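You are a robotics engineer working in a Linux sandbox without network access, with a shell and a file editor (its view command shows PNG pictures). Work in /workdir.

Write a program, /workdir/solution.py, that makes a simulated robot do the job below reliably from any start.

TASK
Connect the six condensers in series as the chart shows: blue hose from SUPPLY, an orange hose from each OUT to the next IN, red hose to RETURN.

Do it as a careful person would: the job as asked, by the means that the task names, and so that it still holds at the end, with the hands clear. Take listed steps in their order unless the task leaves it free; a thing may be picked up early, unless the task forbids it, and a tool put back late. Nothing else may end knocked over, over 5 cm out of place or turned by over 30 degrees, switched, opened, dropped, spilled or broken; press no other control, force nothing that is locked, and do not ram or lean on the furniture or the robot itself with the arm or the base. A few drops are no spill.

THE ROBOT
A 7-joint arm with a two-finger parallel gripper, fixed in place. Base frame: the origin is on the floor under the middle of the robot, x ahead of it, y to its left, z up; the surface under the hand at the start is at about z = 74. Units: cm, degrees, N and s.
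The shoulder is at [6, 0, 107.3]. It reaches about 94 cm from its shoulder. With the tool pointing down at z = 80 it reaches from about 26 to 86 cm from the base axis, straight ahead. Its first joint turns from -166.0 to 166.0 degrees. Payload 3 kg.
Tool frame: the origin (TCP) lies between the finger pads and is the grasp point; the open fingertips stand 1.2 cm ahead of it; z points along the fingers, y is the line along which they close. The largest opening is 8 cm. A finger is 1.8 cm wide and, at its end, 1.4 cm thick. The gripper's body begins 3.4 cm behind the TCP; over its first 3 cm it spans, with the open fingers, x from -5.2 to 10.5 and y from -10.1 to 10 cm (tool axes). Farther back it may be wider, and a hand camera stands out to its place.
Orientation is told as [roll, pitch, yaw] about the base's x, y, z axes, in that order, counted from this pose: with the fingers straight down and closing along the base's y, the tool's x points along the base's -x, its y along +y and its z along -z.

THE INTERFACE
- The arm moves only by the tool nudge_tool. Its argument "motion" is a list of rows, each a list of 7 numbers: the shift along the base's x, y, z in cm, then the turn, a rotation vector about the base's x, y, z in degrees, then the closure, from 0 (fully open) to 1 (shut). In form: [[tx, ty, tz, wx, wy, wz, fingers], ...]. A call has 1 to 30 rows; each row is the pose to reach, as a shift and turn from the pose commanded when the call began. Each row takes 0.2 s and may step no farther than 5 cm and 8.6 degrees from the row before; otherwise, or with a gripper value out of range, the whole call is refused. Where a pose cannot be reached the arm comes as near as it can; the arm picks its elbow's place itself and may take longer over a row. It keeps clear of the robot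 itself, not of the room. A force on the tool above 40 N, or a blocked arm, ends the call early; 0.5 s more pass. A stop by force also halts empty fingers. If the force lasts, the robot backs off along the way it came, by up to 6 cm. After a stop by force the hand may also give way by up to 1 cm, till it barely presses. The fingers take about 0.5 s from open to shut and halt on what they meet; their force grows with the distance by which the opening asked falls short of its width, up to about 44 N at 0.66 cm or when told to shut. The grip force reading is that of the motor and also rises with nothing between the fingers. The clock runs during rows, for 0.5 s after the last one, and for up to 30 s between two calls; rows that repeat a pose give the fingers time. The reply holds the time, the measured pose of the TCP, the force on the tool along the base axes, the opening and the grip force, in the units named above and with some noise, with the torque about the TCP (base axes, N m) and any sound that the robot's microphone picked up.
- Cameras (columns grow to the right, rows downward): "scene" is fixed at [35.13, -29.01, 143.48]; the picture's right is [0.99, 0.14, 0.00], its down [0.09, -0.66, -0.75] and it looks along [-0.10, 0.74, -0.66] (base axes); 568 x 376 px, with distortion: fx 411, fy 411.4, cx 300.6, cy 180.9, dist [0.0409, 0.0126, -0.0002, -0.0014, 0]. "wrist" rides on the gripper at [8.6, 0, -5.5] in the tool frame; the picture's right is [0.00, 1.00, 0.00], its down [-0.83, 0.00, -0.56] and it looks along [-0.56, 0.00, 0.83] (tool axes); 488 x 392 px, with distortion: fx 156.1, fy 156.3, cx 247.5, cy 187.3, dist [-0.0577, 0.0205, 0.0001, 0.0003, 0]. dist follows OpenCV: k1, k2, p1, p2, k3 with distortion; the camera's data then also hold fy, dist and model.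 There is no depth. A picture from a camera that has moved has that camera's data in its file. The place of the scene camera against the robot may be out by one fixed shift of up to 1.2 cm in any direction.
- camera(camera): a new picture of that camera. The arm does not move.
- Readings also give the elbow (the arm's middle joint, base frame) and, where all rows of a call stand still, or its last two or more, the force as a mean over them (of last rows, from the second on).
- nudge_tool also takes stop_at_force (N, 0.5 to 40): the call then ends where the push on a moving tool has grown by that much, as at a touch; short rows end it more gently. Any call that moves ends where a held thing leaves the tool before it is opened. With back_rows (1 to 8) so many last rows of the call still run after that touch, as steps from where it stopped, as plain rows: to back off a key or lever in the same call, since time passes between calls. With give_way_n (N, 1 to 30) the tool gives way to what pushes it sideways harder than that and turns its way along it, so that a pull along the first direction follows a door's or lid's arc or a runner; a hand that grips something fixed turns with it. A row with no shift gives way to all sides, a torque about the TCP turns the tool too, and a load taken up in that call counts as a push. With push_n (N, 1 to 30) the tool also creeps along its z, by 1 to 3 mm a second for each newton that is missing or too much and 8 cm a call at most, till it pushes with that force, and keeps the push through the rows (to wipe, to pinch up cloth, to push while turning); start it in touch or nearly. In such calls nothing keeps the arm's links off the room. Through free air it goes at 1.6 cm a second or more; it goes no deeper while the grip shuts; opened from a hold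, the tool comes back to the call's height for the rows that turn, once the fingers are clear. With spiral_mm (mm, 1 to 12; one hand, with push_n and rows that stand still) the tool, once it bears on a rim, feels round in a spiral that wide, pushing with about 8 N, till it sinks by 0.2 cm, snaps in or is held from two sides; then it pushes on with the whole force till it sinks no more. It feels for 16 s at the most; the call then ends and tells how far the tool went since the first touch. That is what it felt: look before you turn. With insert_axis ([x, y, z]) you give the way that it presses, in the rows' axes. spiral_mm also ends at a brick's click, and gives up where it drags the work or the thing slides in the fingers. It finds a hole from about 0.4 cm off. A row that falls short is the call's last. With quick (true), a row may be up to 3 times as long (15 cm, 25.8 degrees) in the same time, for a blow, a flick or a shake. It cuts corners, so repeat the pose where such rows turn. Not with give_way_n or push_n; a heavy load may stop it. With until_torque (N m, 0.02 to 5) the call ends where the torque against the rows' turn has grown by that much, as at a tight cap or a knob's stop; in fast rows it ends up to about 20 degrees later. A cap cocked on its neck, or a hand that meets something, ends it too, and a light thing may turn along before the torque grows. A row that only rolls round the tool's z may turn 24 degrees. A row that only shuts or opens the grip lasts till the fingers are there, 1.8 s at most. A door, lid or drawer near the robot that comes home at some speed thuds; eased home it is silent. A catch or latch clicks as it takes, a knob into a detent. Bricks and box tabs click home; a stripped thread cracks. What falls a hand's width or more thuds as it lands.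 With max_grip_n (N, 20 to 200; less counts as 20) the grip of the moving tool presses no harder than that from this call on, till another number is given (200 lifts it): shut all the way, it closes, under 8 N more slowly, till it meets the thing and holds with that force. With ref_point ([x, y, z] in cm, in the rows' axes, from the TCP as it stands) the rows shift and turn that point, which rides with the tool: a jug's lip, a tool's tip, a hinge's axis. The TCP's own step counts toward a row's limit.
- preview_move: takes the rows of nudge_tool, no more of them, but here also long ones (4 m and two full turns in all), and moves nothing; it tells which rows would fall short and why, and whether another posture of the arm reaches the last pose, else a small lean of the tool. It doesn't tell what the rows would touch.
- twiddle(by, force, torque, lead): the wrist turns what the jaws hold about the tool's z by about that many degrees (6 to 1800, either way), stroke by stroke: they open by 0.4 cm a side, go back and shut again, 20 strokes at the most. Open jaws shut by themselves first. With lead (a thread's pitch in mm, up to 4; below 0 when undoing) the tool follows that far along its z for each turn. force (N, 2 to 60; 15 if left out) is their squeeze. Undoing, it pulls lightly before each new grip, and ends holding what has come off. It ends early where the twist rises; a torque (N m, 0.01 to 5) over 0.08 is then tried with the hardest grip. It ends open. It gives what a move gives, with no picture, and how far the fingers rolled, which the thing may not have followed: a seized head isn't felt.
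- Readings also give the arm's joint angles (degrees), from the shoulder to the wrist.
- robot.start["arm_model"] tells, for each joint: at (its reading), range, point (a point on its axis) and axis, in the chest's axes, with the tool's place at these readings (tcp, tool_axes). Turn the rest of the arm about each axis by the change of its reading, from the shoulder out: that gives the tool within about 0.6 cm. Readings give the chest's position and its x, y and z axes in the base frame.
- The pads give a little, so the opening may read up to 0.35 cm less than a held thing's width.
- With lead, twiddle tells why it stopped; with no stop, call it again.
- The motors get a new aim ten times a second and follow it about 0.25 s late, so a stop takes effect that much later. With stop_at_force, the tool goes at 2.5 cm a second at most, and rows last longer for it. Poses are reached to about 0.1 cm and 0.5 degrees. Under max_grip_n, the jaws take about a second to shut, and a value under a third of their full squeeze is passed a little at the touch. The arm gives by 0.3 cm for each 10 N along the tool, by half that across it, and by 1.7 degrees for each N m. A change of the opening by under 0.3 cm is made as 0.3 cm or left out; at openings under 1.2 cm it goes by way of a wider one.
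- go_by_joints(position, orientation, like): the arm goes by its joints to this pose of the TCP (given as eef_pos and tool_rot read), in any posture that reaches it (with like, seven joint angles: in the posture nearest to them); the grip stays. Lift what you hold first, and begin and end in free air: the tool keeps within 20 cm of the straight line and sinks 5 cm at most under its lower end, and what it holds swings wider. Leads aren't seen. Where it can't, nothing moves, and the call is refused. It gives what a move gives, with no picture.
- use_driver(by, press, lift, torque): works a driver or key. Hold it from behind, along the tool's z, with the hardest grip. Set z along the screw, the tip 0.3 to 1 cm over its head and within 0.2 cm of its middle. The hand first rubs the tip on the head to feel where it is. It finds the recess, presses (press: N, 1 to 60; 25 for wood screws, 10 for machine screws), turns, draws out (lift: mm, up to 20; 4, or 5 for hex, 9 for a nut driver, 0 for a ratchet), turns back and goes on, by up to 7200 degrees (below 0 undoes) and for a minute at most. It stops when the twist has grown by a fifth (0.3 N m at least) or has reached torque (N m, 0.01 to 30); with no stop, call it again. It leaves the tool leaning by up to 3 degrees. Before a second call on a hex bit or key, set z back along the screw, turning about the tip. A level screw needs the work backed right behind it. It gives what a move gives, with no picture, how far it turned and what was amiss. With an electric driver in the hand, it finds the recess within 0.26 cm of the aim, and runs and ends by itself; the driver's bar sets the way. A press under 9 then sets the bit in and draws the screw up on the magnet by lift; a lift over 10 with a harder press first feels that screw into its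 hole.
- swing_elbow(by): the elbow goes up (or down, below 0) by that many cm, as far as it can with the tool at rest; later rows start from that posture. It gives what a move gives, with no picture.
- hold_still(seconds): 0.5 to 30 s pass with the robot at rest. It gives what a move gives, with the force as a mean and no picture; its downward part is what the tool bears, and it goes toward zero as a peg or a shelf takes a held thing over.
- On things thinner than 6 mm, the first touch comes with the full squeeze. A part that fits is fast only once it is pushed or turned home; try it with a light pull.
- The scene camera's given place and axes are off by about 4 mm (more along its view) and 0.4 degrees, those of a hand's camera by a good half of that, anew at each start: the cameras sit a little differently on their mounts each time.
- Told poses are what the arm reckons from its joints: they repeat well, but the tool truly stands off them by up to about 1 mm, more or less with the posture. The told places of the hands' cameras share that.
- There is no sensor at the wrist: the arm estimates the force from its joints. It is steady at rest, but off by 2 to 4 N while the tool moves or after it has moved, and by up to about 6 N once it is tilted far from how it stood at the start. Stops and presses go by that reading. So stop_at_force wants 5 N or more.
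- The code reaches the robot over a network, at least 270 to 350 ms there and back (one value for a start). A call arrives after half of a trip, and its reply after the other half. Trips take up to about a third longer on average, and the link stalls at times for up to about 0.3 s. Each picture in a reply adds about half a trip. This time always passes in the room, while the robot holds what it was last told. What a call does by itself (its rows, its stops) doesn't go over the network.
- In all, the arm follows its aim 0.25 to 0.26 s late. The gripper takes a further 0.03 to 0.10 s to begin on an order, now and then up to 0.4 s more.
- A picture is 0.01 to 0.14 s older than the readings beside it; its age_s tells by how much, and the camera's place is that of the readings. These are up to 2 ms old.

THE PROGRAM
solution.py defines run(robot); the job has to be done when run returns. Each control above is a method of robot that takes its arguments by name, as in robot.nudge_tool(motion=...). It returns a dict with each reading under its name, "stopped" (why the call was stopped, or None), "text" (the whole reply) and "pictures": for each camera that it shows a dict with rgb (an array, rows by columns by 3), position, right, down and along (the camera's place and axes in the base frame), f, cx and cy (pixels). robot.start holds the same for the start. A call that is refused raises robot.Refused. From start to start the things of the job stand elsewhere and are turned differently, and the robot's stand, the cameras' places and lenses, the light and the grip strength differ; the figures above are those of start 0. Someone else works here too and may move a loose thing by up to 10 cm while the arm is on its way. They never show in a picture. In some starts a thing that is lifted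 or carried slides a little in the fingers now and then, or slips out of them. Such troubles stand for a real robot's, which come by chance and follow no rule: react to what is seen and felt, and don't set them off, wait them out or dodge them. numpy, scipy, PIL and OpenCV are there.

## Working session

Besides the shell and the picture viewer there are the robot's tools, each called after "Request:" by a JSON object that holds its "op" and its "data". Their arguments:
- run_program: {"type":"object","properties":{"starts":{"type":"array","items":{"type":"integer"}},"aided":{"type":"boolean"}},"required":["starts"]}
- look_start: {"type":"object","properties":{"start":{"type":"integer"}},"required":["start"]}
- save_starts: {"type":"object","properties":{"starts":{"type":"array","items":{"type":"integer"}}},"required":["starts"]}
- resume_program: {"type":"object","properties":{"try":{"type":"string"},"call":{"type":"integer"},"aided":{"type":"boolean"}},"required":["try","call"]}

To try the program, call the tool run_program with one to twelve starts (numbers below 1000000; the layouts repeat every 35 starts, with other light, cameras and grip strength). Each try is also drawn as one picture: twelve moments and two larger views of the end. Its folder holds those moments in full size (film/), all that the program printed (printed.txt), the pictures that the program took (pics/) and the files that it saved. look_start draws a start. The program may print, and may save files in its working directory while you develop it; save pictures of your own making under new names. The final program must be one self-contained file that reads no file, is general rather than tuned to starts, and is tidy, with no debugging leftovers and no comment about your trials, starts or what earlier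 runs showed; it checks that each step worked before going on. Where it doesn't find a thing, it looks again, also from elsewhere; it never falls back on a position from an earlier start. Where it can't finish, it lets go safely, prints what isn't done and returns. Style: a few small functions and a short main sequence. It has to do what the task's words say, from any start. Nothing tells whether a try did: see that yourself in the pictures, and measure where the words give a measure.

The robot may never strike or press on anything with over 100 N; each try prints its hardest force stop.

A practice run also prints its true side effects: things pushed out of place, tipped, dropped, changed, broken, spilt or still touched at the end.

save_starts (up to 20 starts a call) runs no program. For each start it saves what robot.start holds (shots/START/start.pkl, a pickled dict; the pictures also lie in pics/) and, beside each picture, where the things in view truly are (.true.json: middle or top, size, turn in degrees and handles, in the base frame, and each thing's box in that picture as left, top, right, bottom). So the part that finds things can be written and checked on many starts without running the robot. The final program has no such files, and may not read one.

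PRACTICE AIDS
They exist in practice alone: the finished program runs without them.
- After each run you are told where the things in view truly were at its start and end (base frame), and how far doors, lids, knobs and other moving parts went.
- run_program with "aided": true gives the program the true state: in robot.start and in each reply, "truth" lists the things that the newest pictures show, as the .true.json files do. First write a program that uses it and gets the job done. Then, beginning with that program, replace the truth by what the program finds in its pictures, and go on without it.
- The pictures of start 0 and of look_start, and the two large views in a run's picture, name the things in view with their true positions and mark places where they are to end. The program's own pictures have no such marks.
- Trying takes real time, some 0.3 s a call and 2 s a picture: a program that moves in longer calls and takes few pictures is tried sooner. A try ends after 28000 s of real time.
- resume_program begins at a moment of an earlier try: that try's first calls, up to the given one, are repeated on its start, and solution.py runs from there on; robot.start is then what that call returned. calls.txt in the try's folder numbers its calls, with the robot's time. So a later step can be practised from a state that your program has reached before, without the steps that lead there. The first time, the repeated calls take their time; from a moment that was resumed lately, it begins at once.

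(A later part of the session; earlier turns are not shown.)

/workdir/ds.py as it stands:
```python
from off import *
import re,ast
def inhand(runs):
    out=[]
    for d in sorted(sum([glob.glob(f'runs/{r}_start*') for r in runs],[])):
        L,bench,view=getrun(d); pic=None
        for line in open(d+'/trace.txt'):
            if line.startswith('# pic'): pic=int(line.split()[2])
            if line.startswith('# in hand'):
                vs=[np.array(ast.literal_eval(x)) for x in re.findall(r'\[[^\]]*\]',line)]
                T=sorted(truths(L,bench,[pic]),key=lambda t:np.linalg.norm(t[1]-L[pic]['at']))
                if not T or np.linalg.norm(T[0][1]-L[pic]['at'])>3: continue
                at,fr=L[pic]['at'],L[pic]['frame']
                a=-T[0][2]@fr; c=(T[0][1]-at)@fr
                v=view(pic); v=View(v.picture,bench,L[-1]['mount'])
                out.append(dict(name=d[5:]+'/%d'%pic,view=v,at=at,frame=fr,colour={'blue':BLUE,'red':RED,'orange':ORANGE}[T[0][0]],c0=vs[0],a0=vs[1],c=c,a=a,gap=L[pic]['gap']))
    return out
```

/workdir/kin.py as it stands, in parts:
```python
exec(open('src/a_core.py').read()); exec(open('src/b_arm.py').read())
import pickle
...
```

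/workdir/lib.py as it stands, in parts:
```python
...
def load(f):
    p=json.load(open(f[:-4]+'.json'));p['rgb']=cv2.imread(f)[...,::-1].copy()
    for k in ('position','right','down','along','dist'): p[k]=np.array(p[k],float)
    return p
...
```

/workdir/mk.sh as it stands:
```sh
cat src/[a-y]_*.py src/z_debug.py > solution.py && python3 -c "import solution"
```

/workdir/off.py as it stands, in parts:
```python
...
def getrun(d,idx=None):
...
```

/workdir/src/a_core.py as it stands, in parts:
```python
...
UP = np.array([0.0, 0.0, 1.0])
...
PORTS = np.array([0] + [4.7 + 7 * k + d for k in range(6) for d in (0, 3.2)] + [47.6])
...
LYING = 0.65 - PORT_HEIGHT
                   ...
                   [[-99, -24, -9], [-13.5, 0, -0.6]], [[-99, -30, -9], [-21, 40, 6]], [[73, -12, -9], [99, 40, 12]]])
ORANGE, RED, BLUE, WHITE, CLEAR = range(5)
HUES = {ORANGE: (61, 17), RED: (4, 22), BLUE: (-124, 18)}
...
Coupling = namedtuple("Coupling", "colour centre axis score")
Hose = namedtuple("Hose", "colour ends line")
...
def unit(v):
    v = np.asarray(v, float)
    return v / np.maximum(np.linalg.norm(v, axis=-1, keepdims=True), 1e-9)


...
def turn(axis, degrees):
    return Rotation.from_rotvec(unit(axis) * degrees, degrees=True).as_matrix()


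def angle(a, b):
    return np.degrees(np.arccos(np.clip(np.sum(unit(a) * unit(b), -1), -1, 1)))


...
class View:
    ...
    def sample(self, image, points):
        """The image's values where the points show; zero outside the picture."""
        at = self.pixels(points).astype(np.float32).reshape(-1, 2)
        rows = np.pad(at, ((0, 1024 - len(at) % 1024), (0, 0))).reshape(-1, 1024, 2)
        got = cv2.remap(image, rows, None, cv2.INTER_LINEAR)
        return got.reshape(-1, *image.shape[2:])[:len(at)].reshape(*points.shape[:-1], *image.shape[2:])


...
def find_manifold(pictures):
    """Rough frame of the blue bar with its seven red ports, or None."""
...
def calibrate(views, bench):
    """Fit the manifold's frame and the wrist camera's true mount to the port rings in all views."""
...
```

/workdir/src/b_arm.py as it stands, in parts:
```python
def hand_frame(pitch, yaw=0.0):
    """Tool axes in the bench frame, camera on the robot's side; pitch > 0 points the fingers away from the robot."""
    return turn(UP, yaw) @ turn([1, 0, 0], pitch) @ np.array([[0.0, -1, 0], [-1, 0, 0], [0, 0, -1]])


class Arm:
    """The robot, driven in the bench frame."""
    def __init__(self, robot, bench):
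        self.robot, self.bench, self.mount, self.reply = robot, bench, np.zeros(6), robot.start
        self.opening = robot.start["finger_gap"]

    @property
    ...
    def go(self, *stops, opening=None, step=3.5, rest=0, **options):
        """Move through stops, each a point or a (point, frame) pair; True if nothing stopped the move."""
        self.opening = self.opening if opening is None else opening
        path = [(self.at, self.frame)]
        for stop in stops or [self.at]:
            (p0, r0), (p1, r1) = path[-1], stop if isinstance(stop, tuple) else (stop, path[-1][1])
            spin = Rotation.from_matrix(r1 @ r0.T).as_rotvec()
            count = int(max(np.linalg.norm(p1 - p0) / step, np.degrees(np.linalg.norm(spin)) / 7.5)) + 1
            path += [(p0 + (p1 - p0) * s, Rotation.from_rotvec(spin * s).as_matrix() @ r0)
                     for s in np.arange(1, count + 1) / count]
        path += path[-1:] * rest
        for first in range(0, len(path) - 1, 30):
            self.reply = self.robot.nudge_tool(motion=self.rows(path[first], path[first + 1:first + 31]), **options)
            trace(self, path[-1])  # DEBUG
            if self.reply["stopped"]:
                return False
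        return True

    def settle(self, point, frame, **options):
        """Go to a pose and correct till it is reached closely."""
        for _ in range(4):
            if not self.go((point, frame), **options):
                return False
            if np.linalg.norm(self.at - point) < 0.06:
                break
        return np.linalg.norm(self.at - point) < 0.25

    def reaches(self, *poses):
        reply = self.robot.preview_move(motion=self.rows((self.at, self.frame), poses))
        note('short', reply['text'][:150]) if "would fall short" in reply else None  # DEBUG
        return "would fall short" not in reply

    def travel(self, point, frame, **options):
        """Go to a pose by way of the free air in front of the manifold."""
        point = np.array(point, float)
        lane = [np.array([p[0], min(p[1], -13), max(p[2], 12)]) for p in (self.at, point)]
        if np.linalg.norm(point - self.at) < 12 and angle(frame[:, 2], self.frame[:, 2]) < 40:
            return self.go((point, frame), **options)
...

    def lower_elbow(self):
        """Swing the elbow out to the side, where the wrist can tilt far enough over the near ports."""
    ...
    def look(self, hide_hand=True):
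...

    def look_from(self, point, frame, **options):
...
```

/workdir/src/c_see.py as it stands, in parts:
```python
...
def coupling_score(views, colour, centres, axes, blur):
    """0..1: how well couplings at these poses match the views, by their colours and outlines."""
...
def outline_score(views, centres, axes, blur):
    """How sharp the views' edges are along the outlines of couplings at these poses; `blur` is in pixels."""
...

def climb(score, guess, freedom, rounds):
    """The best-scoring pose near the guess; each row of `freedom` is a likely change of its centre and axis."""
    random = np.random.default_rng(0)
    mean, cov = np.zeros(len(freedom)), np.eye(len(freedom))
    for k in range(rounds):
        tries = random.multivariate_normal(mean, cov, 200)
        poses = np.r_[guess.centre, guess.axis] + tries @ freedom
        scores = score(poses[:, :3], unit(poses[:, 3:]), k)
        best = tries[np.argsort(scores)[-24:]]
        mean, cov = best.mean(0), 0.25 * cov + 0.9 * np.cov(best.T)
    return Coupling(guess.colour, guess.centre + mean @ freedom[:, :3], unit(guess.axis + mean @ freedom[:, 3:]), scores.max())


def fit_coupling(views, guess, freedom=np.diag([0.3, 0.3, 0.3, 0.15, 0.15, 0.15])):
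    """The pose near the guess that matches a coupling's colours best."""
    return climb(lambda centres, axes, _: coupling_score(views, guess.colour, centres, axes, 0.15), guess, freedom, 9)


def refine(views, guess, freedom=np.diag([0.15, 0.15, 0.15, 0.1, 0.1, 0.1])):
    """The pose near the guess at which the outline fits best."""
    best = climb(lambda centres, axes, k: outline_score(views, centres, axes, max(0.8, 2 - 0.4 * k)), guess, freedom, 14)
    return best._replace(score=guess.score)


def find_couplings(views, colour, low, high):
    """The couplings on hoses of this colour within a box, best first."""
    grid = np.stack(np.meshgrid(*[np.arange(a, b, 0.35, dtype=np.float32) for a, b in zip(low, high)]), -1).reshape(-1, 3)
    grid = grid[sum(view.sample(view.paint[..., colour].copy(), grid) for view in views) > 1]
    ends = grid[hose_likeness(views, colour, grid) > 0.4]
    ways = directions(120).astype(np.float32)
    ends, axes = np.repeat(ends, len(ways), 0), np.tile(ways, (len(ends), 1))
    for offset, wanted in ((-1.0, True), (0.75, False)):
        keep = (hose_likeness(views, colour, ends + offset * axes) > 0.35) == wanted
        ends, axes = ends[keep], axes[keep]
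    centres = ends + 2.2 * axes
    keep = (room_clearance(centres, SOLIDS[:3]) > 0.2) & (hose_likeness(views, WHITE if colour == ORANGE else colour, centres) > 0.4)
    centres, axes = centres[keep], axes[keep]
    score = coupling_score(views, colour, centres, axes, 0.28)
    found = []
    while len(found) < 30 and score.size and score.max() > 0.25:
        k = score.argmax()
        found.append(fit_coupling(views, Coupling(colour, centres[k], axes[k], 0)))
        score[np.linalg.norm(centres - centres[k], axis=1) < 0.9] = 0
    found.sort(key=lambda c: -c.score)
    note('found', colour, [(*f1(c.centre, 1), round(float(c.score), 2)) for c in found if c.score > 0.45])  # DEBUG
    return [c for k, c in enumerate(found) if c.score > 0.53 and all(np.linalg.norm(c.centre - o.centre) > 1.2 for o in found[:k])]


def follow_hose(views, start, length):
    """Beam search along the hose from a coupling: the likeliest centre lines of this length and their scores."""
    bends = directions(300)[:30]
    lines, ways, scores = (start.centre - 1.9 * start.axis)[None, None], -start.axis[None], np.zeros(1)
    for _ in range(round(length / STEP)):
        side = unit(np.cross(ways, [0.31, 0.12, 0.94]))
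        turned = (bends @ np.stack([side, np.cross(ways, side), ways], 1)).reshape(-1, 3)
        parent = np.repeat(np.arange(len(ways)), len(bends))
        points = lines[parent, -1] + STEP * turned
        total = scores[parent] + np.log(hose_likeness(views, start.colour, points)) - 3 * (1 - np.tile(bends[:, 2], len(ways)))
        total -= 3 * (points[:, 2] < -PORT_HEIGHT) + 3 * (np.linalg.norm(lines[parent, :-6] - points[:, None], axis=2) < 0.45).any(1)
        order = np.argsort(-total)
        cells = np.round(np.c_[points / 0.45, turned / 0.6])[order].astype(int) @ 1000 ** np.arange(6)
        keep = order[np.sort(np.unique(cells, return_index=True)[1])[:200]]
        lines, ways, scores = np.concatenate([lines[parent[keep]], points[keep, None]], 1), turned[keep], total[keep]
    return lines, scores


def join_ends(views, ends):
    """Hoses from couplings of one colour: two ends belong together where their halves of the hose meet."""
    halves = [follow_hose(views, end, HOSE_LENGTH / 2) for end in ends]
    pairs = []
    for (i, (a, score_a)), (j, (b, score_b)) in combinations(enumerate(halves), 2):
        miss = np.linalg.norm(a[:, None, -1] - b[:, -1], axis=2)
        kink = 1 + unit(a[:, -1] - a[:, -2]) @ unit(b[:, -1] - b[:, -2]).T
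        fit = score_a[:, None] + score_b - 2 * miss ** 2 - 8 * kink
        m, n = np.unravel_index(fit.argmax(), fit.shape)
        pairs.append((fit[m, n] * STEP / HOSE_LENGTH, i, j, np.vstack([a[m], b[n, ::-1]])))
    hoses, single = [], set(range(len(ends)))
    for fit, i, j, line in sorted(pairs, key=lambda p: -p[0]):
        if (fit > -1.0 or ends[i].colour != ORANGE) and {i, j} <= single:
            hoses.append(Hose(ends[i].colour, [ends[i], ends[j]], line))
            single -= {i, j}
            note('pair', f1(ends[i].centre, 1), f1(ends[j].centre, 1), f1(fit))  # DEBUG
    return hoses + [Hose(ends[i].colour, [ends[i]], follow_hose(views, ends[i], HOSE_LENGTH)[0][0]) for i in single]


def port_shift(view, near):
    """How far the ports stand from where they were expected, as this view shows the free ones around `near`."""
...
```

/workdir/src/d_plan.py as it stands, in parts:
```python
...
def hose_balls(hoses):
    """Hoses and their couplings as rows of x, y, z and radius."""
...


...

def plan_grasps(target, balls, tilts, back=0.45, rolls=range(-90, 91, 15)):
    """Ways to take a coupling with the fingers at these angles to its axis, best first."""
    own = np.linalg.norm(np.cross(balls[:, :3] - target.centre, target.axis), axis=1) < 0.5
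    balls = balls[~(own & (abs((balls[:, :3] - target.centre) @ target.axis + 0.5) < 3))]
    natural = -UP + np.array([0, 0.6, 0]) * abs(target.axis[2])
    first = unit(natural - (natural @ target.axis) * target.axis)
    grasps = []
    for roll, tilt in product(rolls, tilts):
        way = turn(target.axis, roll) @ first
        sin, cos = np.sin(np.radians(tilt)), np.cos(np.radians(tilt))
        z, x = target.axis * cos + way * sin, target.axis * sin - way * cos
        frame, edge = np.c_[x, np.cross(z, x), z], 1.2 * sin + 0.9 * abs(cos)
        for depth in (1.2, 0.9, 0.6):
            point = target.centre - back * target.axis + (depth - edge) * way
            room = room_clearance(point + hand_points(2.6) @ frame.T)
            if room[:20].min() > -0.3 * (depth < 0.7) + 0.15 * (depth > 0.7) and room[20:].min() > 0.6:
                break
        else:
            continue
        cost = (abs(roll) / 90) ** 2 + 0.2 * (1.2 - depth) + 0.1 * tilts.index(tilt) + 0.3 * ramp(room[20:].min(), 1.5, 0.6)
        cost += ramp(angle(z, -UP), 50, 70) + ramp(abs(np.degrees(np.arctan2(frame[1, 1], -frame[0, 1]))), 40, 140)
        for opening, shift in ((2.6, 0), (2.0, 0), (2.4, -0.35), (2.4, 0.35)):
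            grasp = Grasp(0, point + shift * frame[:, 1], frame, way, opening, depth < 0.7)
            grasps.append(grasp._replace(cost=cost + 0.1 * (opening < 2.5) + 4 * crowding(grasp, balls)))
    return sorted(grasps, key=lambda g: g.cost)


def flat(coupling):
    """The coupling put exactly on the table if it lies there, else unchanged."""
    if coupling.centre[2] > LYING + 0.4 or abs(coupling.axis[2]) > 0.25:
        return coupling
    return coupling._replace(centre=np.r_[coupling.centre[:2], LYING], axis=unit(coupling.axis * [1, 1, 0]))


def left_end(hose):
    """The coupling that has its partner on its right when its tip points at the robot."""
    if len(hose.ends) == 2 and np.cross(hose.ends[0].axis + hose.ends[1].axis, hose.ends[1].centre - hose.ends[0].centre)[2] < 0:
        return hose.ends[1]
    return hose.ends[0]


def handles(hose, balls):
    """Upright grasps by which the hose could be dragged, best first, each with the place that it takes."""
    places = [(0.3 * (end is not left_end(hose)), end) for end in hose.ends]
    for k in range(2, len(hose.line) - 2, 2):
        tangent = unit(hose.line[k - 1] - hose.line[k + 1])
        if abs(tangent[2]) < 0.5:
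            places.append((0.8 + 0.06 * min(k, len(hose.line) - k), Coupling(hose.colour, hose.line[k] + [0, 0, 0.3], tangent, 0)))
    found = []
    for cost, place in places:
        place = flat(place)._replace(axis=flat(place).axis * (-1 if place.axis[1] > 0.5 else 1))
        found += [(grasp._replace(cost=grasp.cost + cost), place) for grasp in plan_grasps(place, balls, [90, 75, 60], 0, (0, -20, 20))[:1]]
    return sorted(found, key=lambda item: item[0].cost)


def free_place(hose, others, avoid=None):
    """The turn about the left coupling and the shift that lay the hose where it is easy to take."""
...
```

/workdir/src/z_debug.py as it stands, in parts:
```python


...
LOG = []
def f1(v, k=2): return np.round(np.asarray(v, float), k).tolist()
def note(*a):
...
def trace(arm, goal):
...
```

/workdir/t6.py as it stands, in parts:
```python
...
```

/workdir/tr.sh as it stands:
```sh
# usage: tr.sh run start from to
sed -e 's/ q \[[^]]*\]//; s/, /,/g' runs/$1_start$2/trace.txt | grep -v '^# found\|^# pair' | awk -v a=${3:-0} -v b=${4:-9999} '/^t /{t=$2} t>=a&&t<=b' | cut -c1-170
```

```bash
cd /workdir && grep -E '^# (in hand|RES)|stopped' runs/014_start9/trace.txt | sed "s/, '')/)/g; s/, /,/g; s/np.float64//g" | cut -c1-260
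```

```text
# in hand [-0.32,-0.12,0.97] [0.75,-0.0,0.66] pitch 48.98 trial 0 0 0
# RES 0 0 0 [(0.04,0.04,0.03,0.0),(0.01,0.07,-0.18,5.0),(0.04,0.06,-0.31,7.0),(0.02,0.06,-0.43,11.0),(0.02,0.07,-0.53,15.0),(0.02,0.06,-0.59,19.0),(0.04,0.04,-1.0,16.0,'snap')]
# in hand [-0.36,-0.11,0.91] [0.75,0.0,0.66] pitch 48.54 trial 0 0.15 0
# RES 0 0.15 0 [(-0.01,0.12,0.01,2.0),(-0.01,0.14,-0.13,5.0),(0.0,0.12,-0.26,9.0),(0.0,0.12,-0.36,11.0),(0.01,0.11,-0.46,15.0),(-0.03,0.17,-0.54,20.0),(0.01,0.23,-0.61,24.0)]
# in hand [-0.32,-0.12,0.85] [0.8,0.0,0.6] pitch 53.26 trial 0 -0.15 0
# RES 0 -0.15 0 [(-0.03,-0.12,0.01,-0.0),(-0.02,-0.07,-0.15,2.0),(-0.04,-0.1,-0.27,6.0),(-0.03,-0.1,-0.45,10.0),(-0.03,-0.1,-0.52,15.0),(-0.03,-0.09,-0.6,18.0),(-0.01,-0.09,-0.92,18.0,'snap')]
# in hand [-0.39,-0.13,0.84] [0.77,0.0,0.64] pitch 50.54 trial 0 0.3 0
# RES 0 0.3 0 [(0.05,0.33,0.02,1.0),(0.05,0.33,0.01,6.0),(0.05,0.31,0.01,12.0)]
# in hand [-0.38,-0.11,0.88] [0.78,0.0,0.63] pitch 50.94 trial 0 -0.3 0
# RES 0 -0.3 0 [(-0.03,-0.33,0.0,-0.0),(-0.04,-0.32,-0.01,6.0),(-0.03,-0.14,-0.27,7.0),(-0.03,-0.16,-0.31,10.0),(-0.04,-0.16,-0.48,14.0),(-0.04,-0.16,-0.56,18.0),(-0.04,-0.16,-0.89,16.0,'snap')]
# in hand [-0.4,-0.09,0.85] [0.72,-0.0,0.7] pitch 45.93 trial 0.15 0 0
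t 253.8 [-0.3,-0.9,1.4] e 0.08 0.1 F [1,-1,15] g 1.16 q [33,69,54,90,-122,55,105] snap stopped in row 6: the force on the tool passed its limit at 40 N (the readings are from after the stop); the commanded pose is now the measured one
# RES 0.15 0 0 [(0.1,-0.02,-0.01,1.0),(0.02,-0.01,-0.14,4.0),(0.01,-0.01,-0.25,7.0),(0.01,-0.02,-0.4,9.0),(-0.02,0.01,-0.5,14.0),(-0.0,-0.01,-0.88,16.0,'snap')]
# in hand [-0.51,-0.13,0.86] [0.72,0.0,0.69] pitch 46.36 trial -0.15 0 0
# RES -0.15 0 0 [(-0.01,0.07,0.01,1.0),(-0.01,0.07,-0.15,4.0),(-0.02,0.05,-0.26,7.0),(-0.02,0.07,-0.4,10.0),(-0.01,0.05,-0.52,15.0),(0.0,0.06,-0.86,14.0,'snap')]
# in hand [-0.46,-0.11,0.84] [0.65,-0.0,0.76] pitch 40.67 trial 0.3 0 0
# RES 0.3 0 0 [(0.3,0.0,0.05,0.0),(0.27,0.04,-0.02,5.0),(0.27,0.04,-0.03,9.0),(0.07,0.15,-0.23,10.0)]
# in hand [-0.44,-0.1,0.84] [0.67,0.01,0.75] pitch 41.75 trial -0.3 0 0
# RES -0.3 0 0 [(-0.32,0.04,-0.03,1.0),(-0.31,0.04,-0.03,6.0),(-0.32,0.04,-0.04,12.0)]
# in hand [-0.5,-0.09,0.83] [0.7,0.0,0.71] pitch 44.42 trial 0 0 -5
# RES 0 0 -5 [(-0.0,0.03,0.05,0.0),(-0.01,0.03,-0.1,3.0),(-0.02,0.05,-0.19,6.0),(-0.03,0.04,-0.33,11.0),(-0.03,0.04,-0.4,16.0),(-0.02,0.05,-0.44,19.0),(-0.02,0.08,-0.5,24.0)]
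# in hand [-0.54,-0.11,0.8] [0.67,0.01,0.74] pitch 42.29 trial 0 0 -10
# RES 0 0 -10 [(-0.04,0.03,0.03,0.0),(-0.04,0.06,-0.17,2.0),(-0.02,0.13,-0.27,7.0),(-0.02,0.12,-0.29,12.0),(-0.02,0.12,-0.29,17.0),(-0.02,0.12,-0.32,22.0),(-0.02,0.21,-0.47,24.0)]
# in hand [-0.61,-0.08,0.67] [0.69,0.0,0.72] pitch 43.91 trial 0 0 -15
# RES 0 0 -15 [(0.05,0.04,0.01,-1.0),(0.02,0.12,-0.04,3.0),(0.01,0.1,-0.21,6.0),(0.01,0.09,-0.23,11.0)]
# in hand [-0.63,-0.07,0.69] [0.69,0.0,0.72] pitch 43.85 trial 0 0 4
t 398.9 [-0.35,-1.06,1.37] e 0.14 0.1 F [6,-5,19] g 1.16 q [34,67,52,91,-123,55,108]  stopped in row 6: the force on the tool passed its limit at 40 N (the readings are from after the stop); the commanded pose is now the measured one
# RES 0 0 4 [(0.01,0.0,0.01,1.0),(-0.01,0.07,-0.16,5.0),(-0.0,0.06,-0.27,8.0),(0.02,0.02,-0.41,10.0),(0.01,0.05,-0.47,14.0),(-0.01,0.05,-0.63,20.0),(-0.01,0.05,-0.63,6.0)]
# in hand [-0.72,-0.31,0.96] [0.68,-0.11,0.73] pitch 43.18 trial 0 0 0
# RES 0 0 0 [(-0.02,0.05,0.93,9.0)]
```

```bash
cd /workdir && cat > ef4.py <<'E'
from ds import *
def pitch(a): return np.degrees(np.arctan2(a[0],a[2]))
def fit(d):
    at,F=d['at'],d['frame']; X,Y,Z=F.T
    g=Coupling(d['colour'],at+F@d['c0'],F@d['a0'],0)
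    fr=np.array([[*X*.25,0,0,0],[*Y*.12,0,0,0],[*Z*.25,0,0,0],[0,0,0,*np.cross(Y,g.axis)*.14],[0,0,0,*Y*.02]])
    s=refine([d['view']],g,fr); return (s.centre-at)@F,s.axis@F
if __name__=='__main__':
    for d in inhand(sys.argv[1:]):
        c,a=fit(d); alt=((d['frame']@d['a'])*[-1,-1,1])@d['frame']
        print(d['name'],d['colour'],'exp %.0f fit %.1f true %.1f / %.1f'%(pitch(d['a0']),pitch(a),pitch(d['a']),pitch(alt)),f1(c+.1*a-d['c']))
E
python3 ef4.py 013 014; grep -o 'grasp_force[^,]*' runs/013_start*/calls.txt | head -3
```

```text
013_start0/20 2 exp 50 fit 49.9 true 50.1 / 50.1 [0.01, -0.19, -0.11]
013_start0/25 2 exp 42 fit 44.6 true 36.9 / 46.9 [-0.05, -0.14, -0.03]
013_start0/39 0 exp 49 fit 59.7 true 37.8 / 61.8 [-0.05, -0.15, -0.05]
013_start0/47 0 exp 50 fit 58.3 true 40.0 / 59.6 [0.04, -0.12, -0.13]
013_start0/61 0 exp 50 fit 51.8 true 48.1 / 52.1 [0.01, -0.17, -0.11]
013_start12/32 2 exp 50 fit 49.6 true 48.9 / 50.9 [0.12, 0.11, -0.17]
013_start19/32 2 exp 50 fit 50.3 true 50.3 / 50.3 [0.17, 0.17, -0.1]
013_start19/40 2 exp 49 fit 44.9 true 44.8 / 54.8 [0.12, 0.11, -0.1]
013_start4/20 2 exp 50 fit 48.4 true 48.8 / 50.8 [-0.06, 0.03, -0.14]
013_start5/33 2 exp 50 fit 48.4 true 49.1 / 51.1 [0.04, 0.15, -0.08]
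013_start8/14 2 exp 50 fit 51.7 true 48.1 / 52.1 [-0.1, 0.13, -0.06]
013_start8/19 2 exp 42 fit 46.5 true 35.3 / 48.9 [-0.14, 0.14, 0.02]
013_start8/24 2 exp 42 fit 47.2 true 34.8 / 48.8 [-0.12, 0.11, -0.0]
013_start8/29 2 exp 42 fit 24.7 true 22.1 / 61.7 [-0.25, 0.13, 0.13]
013_start9/14 2 exp 50 fit 48.7 true 48.9 / 50.9 [-0.08, -0.13, -0.05]
013_start9/22 2 exp 50 fit 44.7 true 47.6 / 51.6 [-0.12, -0.11, -0.02]
013_start9/27 2 exp 42 fit 41.3 true 39.2 / 44.8 [-0.07, -0.15, -0.1]
013_start9/32 2 exp 42 fit 41.2 true 38.1 / 45.9 [-0.1, -0.09, -0.11]
013_start9/37 2 exp 30 fit 40.5 true 16.7 / 42.5 [0.12, -0.1, -0.16]
014_start9/0 2 exp 49 fit 49.1 true 49.2 / 51.2 [-0.12, -0.12, -0.09]
014_start9/1 2 exp 49 fit 48.6 true 46.9 / 50.9 [-0.07, -0.15, -0.08]
014_start9/2 2 exp 53 fit 53.2 true 43.6 / 53.6 [-0.05, -0.1, -0.1]
014_start9/3 2 exp 50 fit 50.4 true 51.4 / 55.4 [-0.03, -0.11, -0.13]
014_start9/4 2 exp 51 fit 50.8 true 49.7 / 51.7 [-0.12, -0.07, -0.1]
014_start9/5 2 exp 46 fit 46.0 true 46.1 / 56.1 [-0.04, -0.1, -0.05]
014_start9/6 2 exp 46 fit 46.4 true 42.8 / 48.8 [-0.11, -0.1, -0.05]
014_start9/7 2 exp 41 fit 40.8 true 45.1 / 47.1 [-0.07, -0.05, -0.07]
014_start9/8 2 exp 42 fit 42.2 true 36.8 / 44.8 [-0.08, -0.15, -0.08]
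014_start9/9 2 exp 45 fit 44.3 true 39.1 / 45.1 [-0.09, -0.12, -0.06]
014_start9/10 2 exp 42 fit 40.4 true 42.3 / 46.3 [-0.13, -0.07, -0.07]
014_start9/11 2 exp 44 fit 43.9 true 38.1 / 46.1 [-0.11, -0.15, -0.09]
014_start9/12 2 exp 44 fit 43.9 true 41.7 / 45.7 [-0.09, -0.06, -0.09]
014_start9/13 2 exp 43 fit 63.5 true 43.9 / 43.9 [-1.95, -0.36, 0.05]
```

```bash
cd /workdir && sh tr.sh 013 5 380 400; cat runs/013_start5/printed.txt | tail -5 | cut -c1-400; tail -3 runs/013_start5/calls.txt; python3 - <<'E'
import pickle
s=pickle.load(open('/workdir/shots/5/start.pkl','rb')); print(s.keys()); print(s['text'][:600])
E
```

```text
t 380.2 [14.37,-18.46,3.78] e 0.09 0.4 F [-4,2,2] g 3.06  
t 382.9 [14.27,-18.6,-0.31] e 0.10 0.3 F [0,2,0] g 3.06  
# pic 40 wall 684
# close [14.35,-19.0,-4.15] [0.02,-1.0,-0.0] -> [14.34,-19.06,-4.15] [0.02,-1.0,0.0] 0.76
t 384.9 [14.36,-18.52,-1.46] e 0.09 0.5 F [-2,2,2] g 2.64  
t 386.0 [14.33,-18.63,-1.45] e 0.02 0.4 F [-2,1,1] g 2.64  
t 387.4 [14.31,-18.65,-2.6] e 0.07 0.0 F [-4,3,2] g 2.64  
t 390.4 [14.34,-18.66,-3.37] e 0.39 0.0 F [-3,4,2] g 2.64  stopped in row 11: the force on the tool changed by as much as was asked; the commanded pose now lies on the ro
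# touch 0.11
t 391.6 [14.33,-18.65,-3.27] e 0.01 0.0 F [-4,3,0] g 2.64  
t 392.8 [14.33,-18.65,-3.29] e 0.02 0.0 F [-4,3,0] g 1.17  
# held [-0.24,-0.0,0.92] [0.77,-0.0,0.64]
t 394.2 [14.4,-18.6,2.48] e 2.23 0.2 F [-2,2,2] g 0.0  stopped in row 4: the held thing left the tool; the commanded pose is now the measured one
t 397.3 [24.03,-16.06,16.06] e 0.09 0.3 F [0,3,1] g 0.0  
# pic 41 wall 701
not done: first end 0
193 394.2 s nudge_tool
194 397.3 s nudge_tool
195 397.6 s camera
dict_keys(['stopped', 'text', 'time_s', 'eef_pos', 'tool_rot', 'wrist_force', 'ft_torque', 'finger_gap', 'grasp_force', 'joint angles', 'elbow', 'chest position', 'chest axes', 'pictures', 'arm_model'])
time_s: 0.0
eef_pos: [35.73, 43.11, 108.57]
tool_rot: [0.0, 0.0, -0.1]
wrist_force: [0.0, 0.0, 0.0]
ft_torque: [0.0, 0.0, 0.0]
finger_gap: 8.01
grasp_force: 0.0
joint angles: [54.9, -4.7, 0.5, 121.9, 0.0, 62.8, 55.4]
elbow: [9.2, 4.62, 139.48]
chest position: [-0.0, 0.0, 107.28]
chest axes: [[1.0, 0.0, 0.0], [0.0, 1.0, 0.0], [0.0, 0.0, 1.0]]
```

View /workdir/runs/013_start5/film.png

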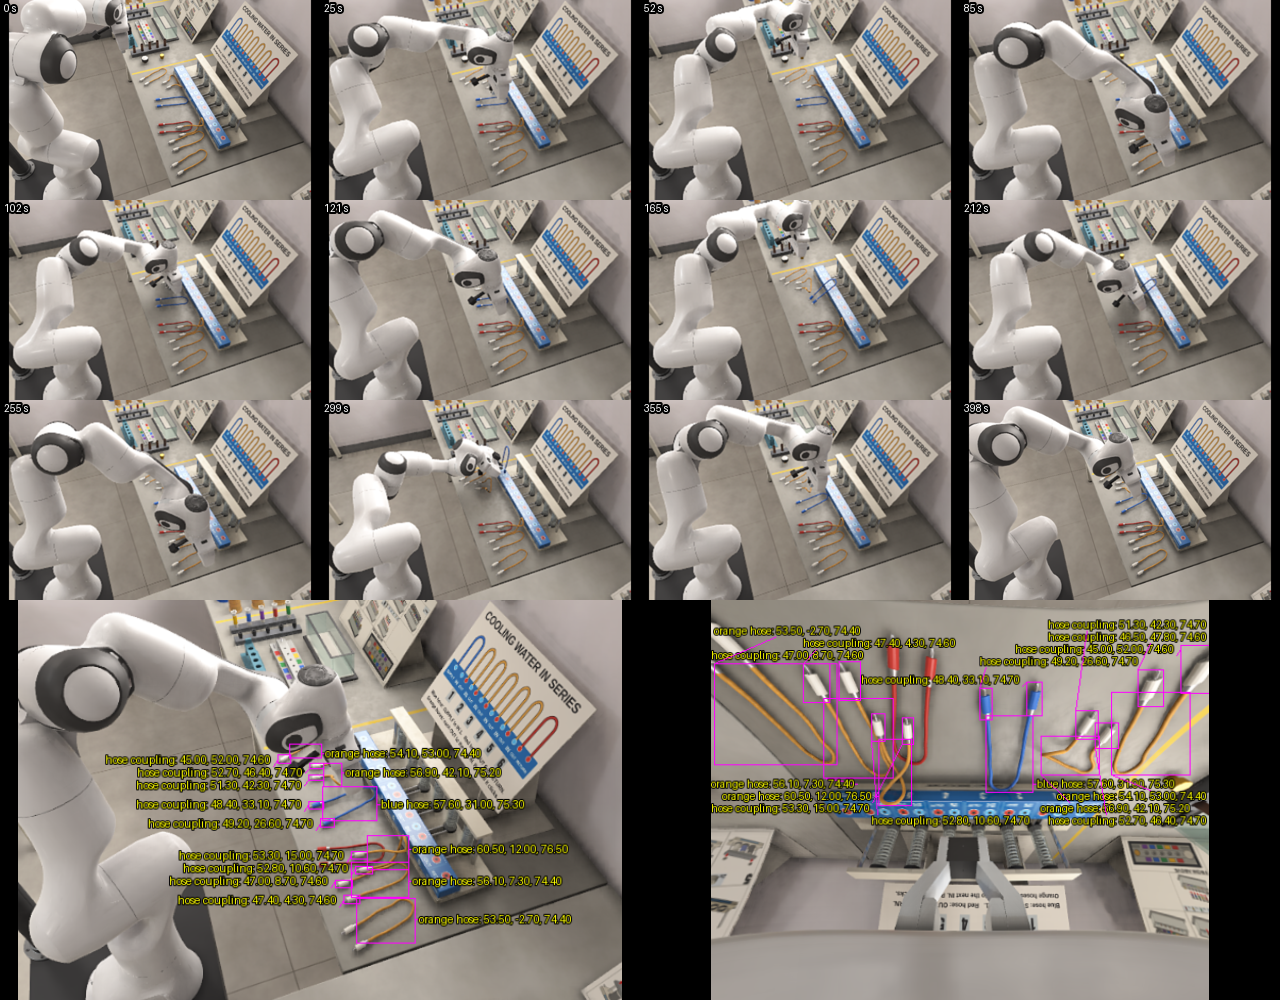

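```bash
cd /workdir && python3 - <<'E'
b=open('src/b_arm.py').read()
i=b.index('    def settle'); j=b.index('    def reaches')
b=b[:i]+b[j:]
b=b.replace('''        self.opening = robot.start["finger_gap"]
''','''        self.opening, self.clicks = robot.start["finger_gap"], 0
''')
b=b.replace('''            trace(self, path[-1])  # DEBUG
''','''            self.clicks += "snap" in str(self.reply.get("heard"))
            trace(self, path[-1])  # DEBUG
''')
open('src/b_arm.py','w').write(b)

c=open('src/c_see.py').read()
old=c[c.index("    found = []\n    while len(found) < 30"):c.index("def follow_hose")]
new='''    found = list(known)
    for _ in range(30):
        for end in found:
            score[(np.linalg.norm(centres - end.centre, axis=1) < 1.25) & (axes @ end.axis > 0)] = 0
        if score.max(initial=0) < 0.25:
            break
        k = score.argmax()
        end = fit_coupling(views, Coupling(colour, centres[k], axes[k], 0))
        note('found', colour, f1(end.centre, 1), f1(end.axis, 1), f1(end.score)) if end.score > 0.45 else None  # DEBUG
        score[np.linalg.norm(centres - centres[k], axis=1) < 0.9] = 0
        if end.score > 0.53:
            found.append(refine(views, end))
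    found.sort(key=lambda c: -c.score)
    return [c for k, c in enumerate(found) if c.score < 1 and all(np.linalg.norm(c.centre - o.centre) > 1.15 for o in found[:k])]


'''
c=c.replace(old,new).replace('def find_couplings(views, colour, low, high):\n    """The couplings on hoses of this colour within a box, best first."""','def find_couplings(views, colour, low, high, known=()):\n    """The couplings on hoses of this colour within a box, best first, but for the known ones."""')
c=c.replace('''        if (fit > -1.0 or ends[i].colour != ORANGE) and {i, j} <= single:''','''        upright = min(ends[i].centre[2], ends[j].centre[2]) > -2.5
        if (fit > -1.0 or upright or ends[i].colour != ORANGE) and {i, j} <= single:''')
c+='''

def seated(colour, port):
    return Coupling(colour, np.array([PORTS[port], 0, 1.1]), -UP, 1)


def seat_height(views, colour, port):
    """How far the coupling in a port stands above its seat, or None if there is none."""
    fit = fit_coupling(views, seated(colour, port), np.diag([0.06, 0.06, 0.35, 0.03, 0.03, 0]))
    fit = refine(views, fit, np.diag([0.06, 0.06, 0.15, 0.03, 0.03, 0]))
    note('seat', port, f1(fit.centre - [PORTS[port], 0, 1.1]), f1(fit.axis), f1(fit.score))  # DEBUG
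    return fit.centre[2] - 1.1 if fit.score > 0.4 and np.hypot(fit.centre[0] - PORTS[port], fit.centre[1]) < 0.4 else None
'''
open('src/c_see.py','w').write(c)

d=open('src/d_plan.py').read()
d=d.replace('back=0.45','back=0.65')
i=d.index('def flat('); j=d.index('def left_end')
d=d[:i]+d[j:]
d=d.replace("place = flat(place)._replace(axis=flat(place).axis * (-1 if place.axis[1] > 0.5 else 1))","place = place._replace(axis=place.axis * (-1 if place.axis[1] > 0.5 else 1))")
open('src/d_plan.py','w').write(d)
E
cat > src/e_act.py <<'E'


def set_up(robot):
    """Find the manifold and calibrate the wrist camera on its ports."""
    arm = Arm(robot, find_manifold(robot.start["pictures"].values()))
    arm.go(np.r_[arm.at[:2], max(arm.at[2], 22)], opening=1.3)
    arm.go((np.array([24, -16, 20.0]), hand_frame(0)))
    arm.lower_elbow()
    views = [arm.look_from([u, -15, 14], hand_frame(-10)) for u in (8, 24, 40)]
    arm.bench = find_manifold([view.picture for view in views])
    for point, pitch, yaw in (([40, -5, 12], 5, 25), ([34, -3, 11], 46, 0), ([12, -3, 11], 46, 0), ([8, -5, 12], 5, -25)):
        views.append(arm.look_from(point, hand_frame(pitch, yaw)))
    arm.bench, arm.mount = calibrate(views, arm.bench)
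    return arm


def survey(arm, plugged):
    """The hoses that lie loose, and the views that show them."""
    stations = [([u, -14 - 3 * (k % 2), 13], hand_frame(-12 + 18 * (k % 2))) for k, u in enumerate(range(-5, 56, 12))]
    stations = stations[::-1] if arm.at[0] > 25 else stations
    arm.travel(*stations[0], opening=1.3)
    views = [arm.look_from(*station) for station in stations]
    ends = [find_couplings(views, colour, [-18, -33, -4.7], [68, -3, -1]) for colour in HUES]
    return [hose for some in ends for hose in join_ends(views, some)], views


def close_on(arm, grasp, width):
    """Go in from the stand-off and shut the fingers; True if they hold something of about this width."""
    if not arm.go(grasp.point - 0.6 * grasp.way, step=0.5, stop_at_force=10):
        return False
    if grasp.on_table:
        if not arm.go(grasp.point + 0.5 * grasp.way, step=0.1, stop_at_force=6):
            note('touch', f1((arm.at - grasp.point) @ grasp.way))  # DEBUG
            arm.go(arm.at - 0.1 * grasp.way, rest=1)
    else:
        arm.go(grasp.point, step=0.3, stop_at_force=8)
    arm.go(opening=0)
    return width - 0.4 < arm.gap < width + 0.1


def let_go(arm, way, opening=1.9):
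    """Open the fingers and back out."""
    arm.go(opening=opening, rest=2)
    arm.go(arm.at - 3 * way, step=1.0)


def take(arm, target, balls, views):
    """Grasp a coupling for plugging; its pose in the tool frame, or None."""
    grasp = next((g for g in plan_grasps(target, balls, TILTS)[:24:3] if arm.reaches((g.point, g.frame))), None)
    if grasp is None:
        return None
    note('grasp', f1(grasp.cost), f1(grasp.point), f1(grasp.frame[:, 2]), f1(grasp.way), grasp.opening, grasp.on_table)  # DEBUG
    stand = grasp.point - 3 * grasp.way
    arm.travel(stand + [0, 0, 4], grasp.frame, opening=3.0)
    arm.go((stand, grasp.frame), step=1.5, rest=1, stop_at_force=12)
    view = arm.look()
    near = fit_coupling([view], target, np.diag([0.15, 0.15, 0.05, 0.05, 0.05, 0.05]))
    seen = refine([view, *views], target)
    note('close', f1(target.centre), f1(target.axis), '->', f1(seen.centre), f1(seen.axis), f1(near.centre), f1(near.score))  # DEBUG
    if near.score < 0.42 or angle(near.centre - view.eye, seen.centre - view.eye) > 2:
        return None
    spin = Rotation.align_vectors([seen.axis], [target.axis])[0].as_matrix()
    grasp = grasp._replace(point=seen.centre + spin @ (grasp.point - target.centre), frame=spin @ grasp.frame, way=spin @ grasp.way)
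    arm.go((grasp.point - 1.8 * grasp.way, grasp.frame), opening=grasp.opening, step=1.0, rest=1)
    if not close_on(arm, grasp, 1.3):
        let_go(arm, grasp.way, grasp.opening)
        return None
    centre, axis = (seen.centre - arm.at) @ arm.frame, seen.axis @ arm.frame
    note('held', f1(centre), f1(axis))  # DEBUG
    return seen._replace(centre=centre * [1, 0, 1], axis=unit(axis * [1, 0, 1]))


def drag(arm, hose, hoses, avoid):
    """Drag a hose to a free place on the table, drawing its ends apart on the last stretch."""
    spin, shift = free_place(hose, [other for other in hoses if other is not hose], avoid)
    pivot = left_end(hose).centre
    for grasp, place in handles(hose, hose_balls(hoses))[:6]:
        goal, frame = pivot + shift + spin @ (grasp.point - pivot), spin @ grasp.frame
        if not arm.reaches((grasp.point, grasp.frame), (goal, frame)):
            continue
        note('drag', f1(grasp.cost), f1(place.centre), f1(place.score), f1(goal))  # DEBUG
        arm.travel(grasp.point + [0, 0, 8], grasp.frame, opening=grasp.opening)
        arm.go((grasp.point - 2 * grasp.way, grasp.frame), step=1.5, rest=1)
        if close_on(arm, grasp, 1.3 if place.score else 0.6):
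            goal[2] = arm.at[2] - max(place.centre[2] - LYING, 0)
            near, far = sorted(hose.line[[0, -1]], key=lambda end: np.linalg.norm(end - place.centre))
            apart = spin @ unit((near - far) * [1, 1, 0]) * np.clip(6 - np.linalg.norm(near - far), 0, 3) * 1.5
            arm.go(arm.at + 2.5 * UP, (goal - apart + 2 * UP, frame), goal + 0.8 * UP, step=1.5)
            arm.go(goal + 0.1 * UP, step=0.5, stop_at_force=6)
        let_go(arm, -UP, 2.2)
        return


def pitch_of(held):
    return np.degrees(np.arctan2(held.axis[0], held.axis[2]))


def tip_of(held):
    return held.centre + 2.02 * held.axis


def in_hand(arm, view, held):
    """The held coupling's pose in the tool frame, as the view shows it."""
    at, frame = arm.at, arm.frame
    slides, turns = np.array(list(product(np.arange(-0.9, 0.91, 0.1), np.radians(range(-20, 21, 5))))).T
    axes = np.c_[np.sin(np.radians(pitch_of(held)) + turns), 0 * turns, np.cos(np.radians(pitch_of(held)) + turns)]
    centres = held.centre - 0.5 * held.axis + (0.5 + slides[:, None]) * axes
    centres, axes = at + centres @ frame.T, axes @ frame.T
    rough = coupling_score([view], held.colour, centres, axes, 0.15) + outline_score([view], centres, axes, 2.0) - 0.1 * abs(slides)
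    best = held._replace(centre=centres[rough.argmax()], axis=axes[rough.argmax()])
    freedom = np.block([[frame.T * [[0.25], [0.12], [0.25]], np.zeros((3, 3))], [np.zeros(3), 0.14 * np.cross(frame[:, 1], best.axis)]])
    best = refine([view], best, freedom)
    seen = held._replace(centre=(best.centre - at) @ frame, axis=best.axis @ frame)
    note('in hand', f1(held.centre), f1(held.axis), '->', f1(seen.centre), f1(pitch_of(seen)), f1(slides[rough.argmax()]))  # DEBUG
    return seen


def push_home(arm, held, touch):
    """Push on into the port, rocking the coupling about its tip if it sticks; True once it has clicked home."""
    clicks, sent = arm.clicks, 0.6
    for deeper, rock in ((0.7, 0), (0.55, 0), (0.1, 4), (0.1, -8), (0.1, 8), (0.2, -4)):
        frame = turn(arm.frame[:, 1], -rock) @ arm.frame
        free = arm.go((arm.at + (arm.frame - frame) @ tip_of(held) - deeper * UP, frame), step=0.12, rest=2)
        sent, depth = sent + deeper, touch[2] - arm.at[2]
        note('push', f1(sent), f1(arm.at - touch))  # DEBUG
        if arm.clicks > clicks or not free or depth < 0.25:
            break
    if free:
        arm.go(arm.at + (sent - depth - 0.15) * UP, step=0.4)
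    return arm.clicks > clicks


def plug(arm, held, port, yaw):
    """Look at the held coupling, feel for the port and push it in; True once it has clicked home."""
    for _ in range(3):
        mouth, frame = np.array([PORTS[port], 0, 0]), hand_frame(min(pitch_of(held), 54), yaw)
        arm.go((mouth + 5 * UP - frame @ tip_of(held), frame), rest=2)
        if arm.gap < 0.9:
            return False
        view = arm.look(hide_hand=False)
        held, mouth = in_hand(arm, view, held), mouth + port_shift(view, port)
        if not 20 < pitch_of(held) < 60:
            return False
        frame = hand_frame(min(pitch_of(held) + 1, 57), yaw)
        touch = mouth - frame @ tip_of(held)
        arm.go((touch + 1.3 * UP, frame), step=1.0, stop_at_force=12)
        for offset in ([0, 0, 0], [0, -0.3, 0], [0, 0.3, 0]):
            if not arm.go((touch + offset + 0.5 * UP, frame), step=0.3, rest=1) or np.linalg.norm(arm.at - touch) > 1:
                break
            arm.go(arm.at - 1.1 * UP, step=0.15, rest=2)
            note('poke', offset, f1(arm.at - touch))  # DEBUG
            if arm.at[2] < touch[2] - 0.17:
                if push_home(arm, held, touch):
                    return True
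                break
            arm.go(arm.at + 1.1 * UP, step=0.4)
        arm.go(arm.at + 2 * UP, step=0.5)
    return False


def lay_down(arm, held, spot):
    """Put the held coupling on the table with its tip toward the robot."""
    frame = hand_frame(pitch_of(held) - 90)
    point = np.r_[spot, LYING + 0.3] - frame @ held.centre
    arm.go(arm.at + 6 * UP)
    arm.travel(point + [0, 4, 10], frame)
    arm.go(point, step=1.0, stop_at_force=8)
    let_go(arm, -UP, 2.4)


def start_hose(arm, colour, port, tried):
    """Plug the first end of a loose hose into the port, or clear the way for that; True if it is plugged."""
    hoses, views = survey(arm, port)
    balls = hose_balls(hoses)
    leaning = [h for h in hoses if (np.abs(h.line - [PORTS[port] + 2.5, 0, 5]) < [8, 6, 6]).all(1).any()]
    choices = []
    for hose in (h for h in hoses if h.colour == colour):
        end = left_end(hose)
        failures = sum(np.linalg.norm(end.centre - spot) < 1.5 for spot in tried)
        grasps = plan_grasps(end, balls, TILTS, rolls=[0]) if len(hose.ends) == 2 and failures < 2 else []
        ready = bool(grasps) and grasps[0].cost < 1.2 and arm.reaches((grasps[0].point, grasps[0].frame))
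        cost = grasps[0].cost if ready else 1.5 + min([grasp.cost for grasp, _ in handles(hose, balls)] + [9])
        choices.append((cost + failures + 0.04 * end.centre[0] - 3 * any(hose is h for h in leaning), ready, hose, end, failures))
    note('choices', [(f1(c[0]), bool(c[1]), f1(c[3].centre, 0)) for c in choices], 'leaning', len(leaning))  # DEBUG
    if not choices:
        return False
    _, ready, hose, end, failures = min(choices, key=lambda choice: choice[0])
    blocking = [h for h in leaning if h is not hose and sum(np.linalg.norm(left_end(h).centre - spot) < 1.5 for spot in tried) < 2]
    hose = (blocking + [hose])[0]
    tried.append(left_end(hose).centre)
    if blocking or not ready:
        drag(arm, hose, hoses, end.centre if failures or blocking else None)
        return False
    held = take(arm, end, balls, views)
    if held is None:
        return False
    upright = hand_frame(pitch_of(held), -10)
    lane = np.array([np.clip(arm.at[0], 0, 50), -14, 13])
    if arm.go(arm.at + 8 * UP, step=2.0) and arm.go((lane, upright), np.array([PORTS[port], -12, 13]), np.array([PORTS[port], -2, 12]), step=2.5):
        if plug(arm, held, port, -10):
            arm.go(opening=1.9, rest=2)
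            arm.go(arm.at + 0.5 * arm.frame[:, 1] * np.sign(arm.frame[0, 1]), opening=2.9, rest=1)
            arm.go(arm.at - [0, 3, 0], step=1.0)
            return True
    if arm.gap > 0.9:
        lay_down(arm, held, [np.clip(end.centre[0], 0, 50), -19])
    return False


def view_ports(arm, u):
    stations = [([u + du, n, z], hand_frame(pitch)) for du, n, z, pitch in ((-6, -7, 10, 38), (0, -9, 11, 5), (6, -7, 10, 38))]
    arm.travel(*stations[0], opening=1.3)
    return [arm.look_from(*station) for station in stations]


def finish_hose(arm, colour, fixed, port, views, plugged):
    """Find the free end of the hose that is plugged into `fixed` and plug it into the port."""
    u, known = PORTS[port], [seated(colour, k) for k in plugged]
    first = seated(colour, fixed)
    hoses = join_ends(views, [first] + find_couplings(views, colour, [u - 14, -14, -4.7], [u + 14, 7, 10], known))
    hose = next(h for h in hoses if any(end is first for end in h.ends))
    if len(hose.ends) < 2:
        return False
    end = next(end for end in hose.ends if end is not first)
    posts = [Hose(colour, [post], post.centre + np.outer([2.5, 3.3, 4.1], UP)) for post in known]
    held = take(arm, end, hose_balls(hoses + posts), views)
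    if held is None:
        return False
    arm.go(arm.at + max(4 - arm.at[2], 2) * UP, step=1.5)
    done = plug(arm, held, port, 0)
    if not done and arm.gap > 0.9:
        arm.go((np.array([u + 0.8, -1.5, 0.2]) - arm.frame @ tip_of(held)), step=1.0)
    let_go(arm, np.array([0, 1, 0]), 2.0)
    return done


def connect(arm, first, plugged):
    """Plug one hose into the ports `first` and `first` + 1."""
    colour, tried = BLUE if first == 0 else RED if first == 12 else ORANGE, []
    note('LINK', first)  # DEBUG
    for _ in range(9):
        if first not in plugged:
            if start_hose(arm, colour, first, tried):
                plugged.add(first)
            continue
        views = view_ports(arm, PORTS[first + 1])
        [seat_height(views, BLUE if k < 2 else ORANGE if k < 12 else RED, k) for k in range(max(first - 1, 0), min(first + 3, 14))]  # DEBUG
        if finish_hose(arm, colour, first, first + 1, views, plugged):
            plugged.add(first + 1)
            return True
    return False


def run(robot):
    arm, plugged = set_up(robot), set()
    for first in range(0, 14, 2):
        if not connect(arm, first, plugged):
            break
    print("plugged", len(plugged))
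    arm.travel([24, -16, 16], hand_frame(10))
    arm.look()  # DEBUG
E
sed -i 's/^ORANGE, RED, BLUE, WHITE, CLEAR = range(5)/TILTS = [44, 48, 51, 54, 38]\n&/' src/a_core.py; sh mk.sh; python3 t6.py 0 4 8 | grep start
```

```text
start 0 t 16.6 2.0 14
start 4 t 14.1 1.9 14
start 8 t 12.4 2.1 14
```

```bash
cd /workdir && cat > pf.py <<'E'
from off import *
import cProfile,pstats
L,bench,view=getrun('runs/013_start0'); vs=[view(i) for i in range(7,13)]
def note(*a): print(*a) if a[0]=='found' and a[-1]<0.53 else None
def f():
    t=time.time(); ends=[find_couplings(vs,col,[-18,-33,-4.7],[68,-3,-1]) for col in range(3)]; print(time.time()-t)
    H=[h for e in ends for h in join_ends(vs,e)]; print(time.time()-t)
    b=hose_balls(H)
    for h in H: plan_grasps(left_end(h),b,TILTS,rolls=[0]); handles(h,b)
    print(time.time()-t); free_place(H[0],H[1:]); print(time.time()-t)
cProfile.run('f()','p.out'); pstats.Stats('p.out').sort_stats('cumtime').print_stats(22)
E
python3 pf.py | cut -c1-130 | grep -v '^$'
```

```text
17.358235120773315
21.733704328536987
22.915107250213623
23.06744074821472
Sat Dec 26 23:21:51 2026    p.out
         5499787 function calls (5499785 primitive calls) in 23.067 seconds
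   Ordered by: cumulative time
   List reduced from 231 to 22 due to restriction <22>
   ncalls  tottime  percall  cumtime  percall filename:lineno(function)
        1    0.000    0.000   23.068   23.068 {built-in method builtins.exec}
        1    0.000    0.000   23.067   23.067 <string>:1(<module>)
        1    0.000    0.000   23.067   23.067 /workdir/pf.py:5(f)
        3    0.090    0.030   17.358    5.786 <string>:105(find_couplings)
      112    0.136    0.001   14.813    0.132 <string>:81(climb)
    31620    0.296    0.000   11.307    0.000 <string>:122(sample)
      813    0.444    0.001   11.024    0.014 <string>:27(coupling_score)
       90    0.001    0.000   10.422    0.116 <string>:94(fit_coupling)
      810    0.004    0.000   10.056    0.012 <string>:96(<lambda>)
    31620    5.558    0.000    6.156    0.000 <string>:111(pixels)
     9756    0.457    0.000    5.709    0.001 <string>:41(contrast)
      278    1.058    0.004    4.818    0.017 <string>:17(hose_likeness)
       22    0.000    0.000    4.392    0.200 <string>:99(refine)
        3    0.032    0.011    4.375    1.458 <string>:153(join_ends)
       14    0.178    0.013    4.306    0.308 <string>:135(follow_hose)
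      308    0.002    0.000    4.239    0.014 <string>:101(<lambda>)
      308    0.700    0.002    4.237    0.014 <string>:55(outline_score)
   161885    2.900    0.000    2.900    0.000 {method 'reduce' of 'numpy.ufunc' objects}
    31620    2.748    0.000    2.748    0.000 {remap}
     8394    0.552    0.000    1.893    0.000 <string>:10(behind_manifold)
    14634    1.597    0.000    1.597    0.000 <string>:36(at)
```

```bash
cd /workdir && python3 - <<'E'
c=open('src/c_see.py').read()
c=c.replace('''def climb(score,''','''def nearest(views, point):
    """The views that show the point, without those from much farther off."""
    ranges = np.array([np.linalg.norm(view.eye - point) + 1000 * (view.sample(view.paint, point[None])[0, CLEAR] == 0) for view in views])
    return [view for view, far in zip(views, ranges) if far <= max(1.7 * ranges.min(), min(np.sort(ranges)[:4][-1], 40))]


def climb(score,''')
c=c.replace('''    return climb(lambda centres, axes, _: coupling_score''','''    views = nearest(views, guess.centre)
    return climb(lambda centres, axes, _: coupling_score''')
c=c.replace('''    best = climb(lambda centres, axes, k: outline''','''    views = nearest(views, guess.centre)
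    best = climb(lambda centres, axes, k: outline''')
open('src/c_see.py','w').write(c)
E
sh mk.sh; python3 t6.py 0 4 8 | grep -v edge
```

```text
start 0 t 13.8 1.9 14
   colour 10 10 mean [ 0.17  0.09  0.16 -0.05  3.02 -0.06] sd [0.04 0.07 0.06 0.09 2.95 0.83]
start 4 t 12.3 2.4 14
   colour 10 10 mean [-0.   -0.06  0.19  0.06  1.07 -0.25] sd [0.04 0.05 0.03 0.05 0.65 0.51]
start 8 t 15.9 2.5 14
   colour 10 10 mean [-0.09  0.12  0.22 -0.1   0.39 -0.44] sd [0.03 0.04 0.02 0.05 0.31 0.69]
```

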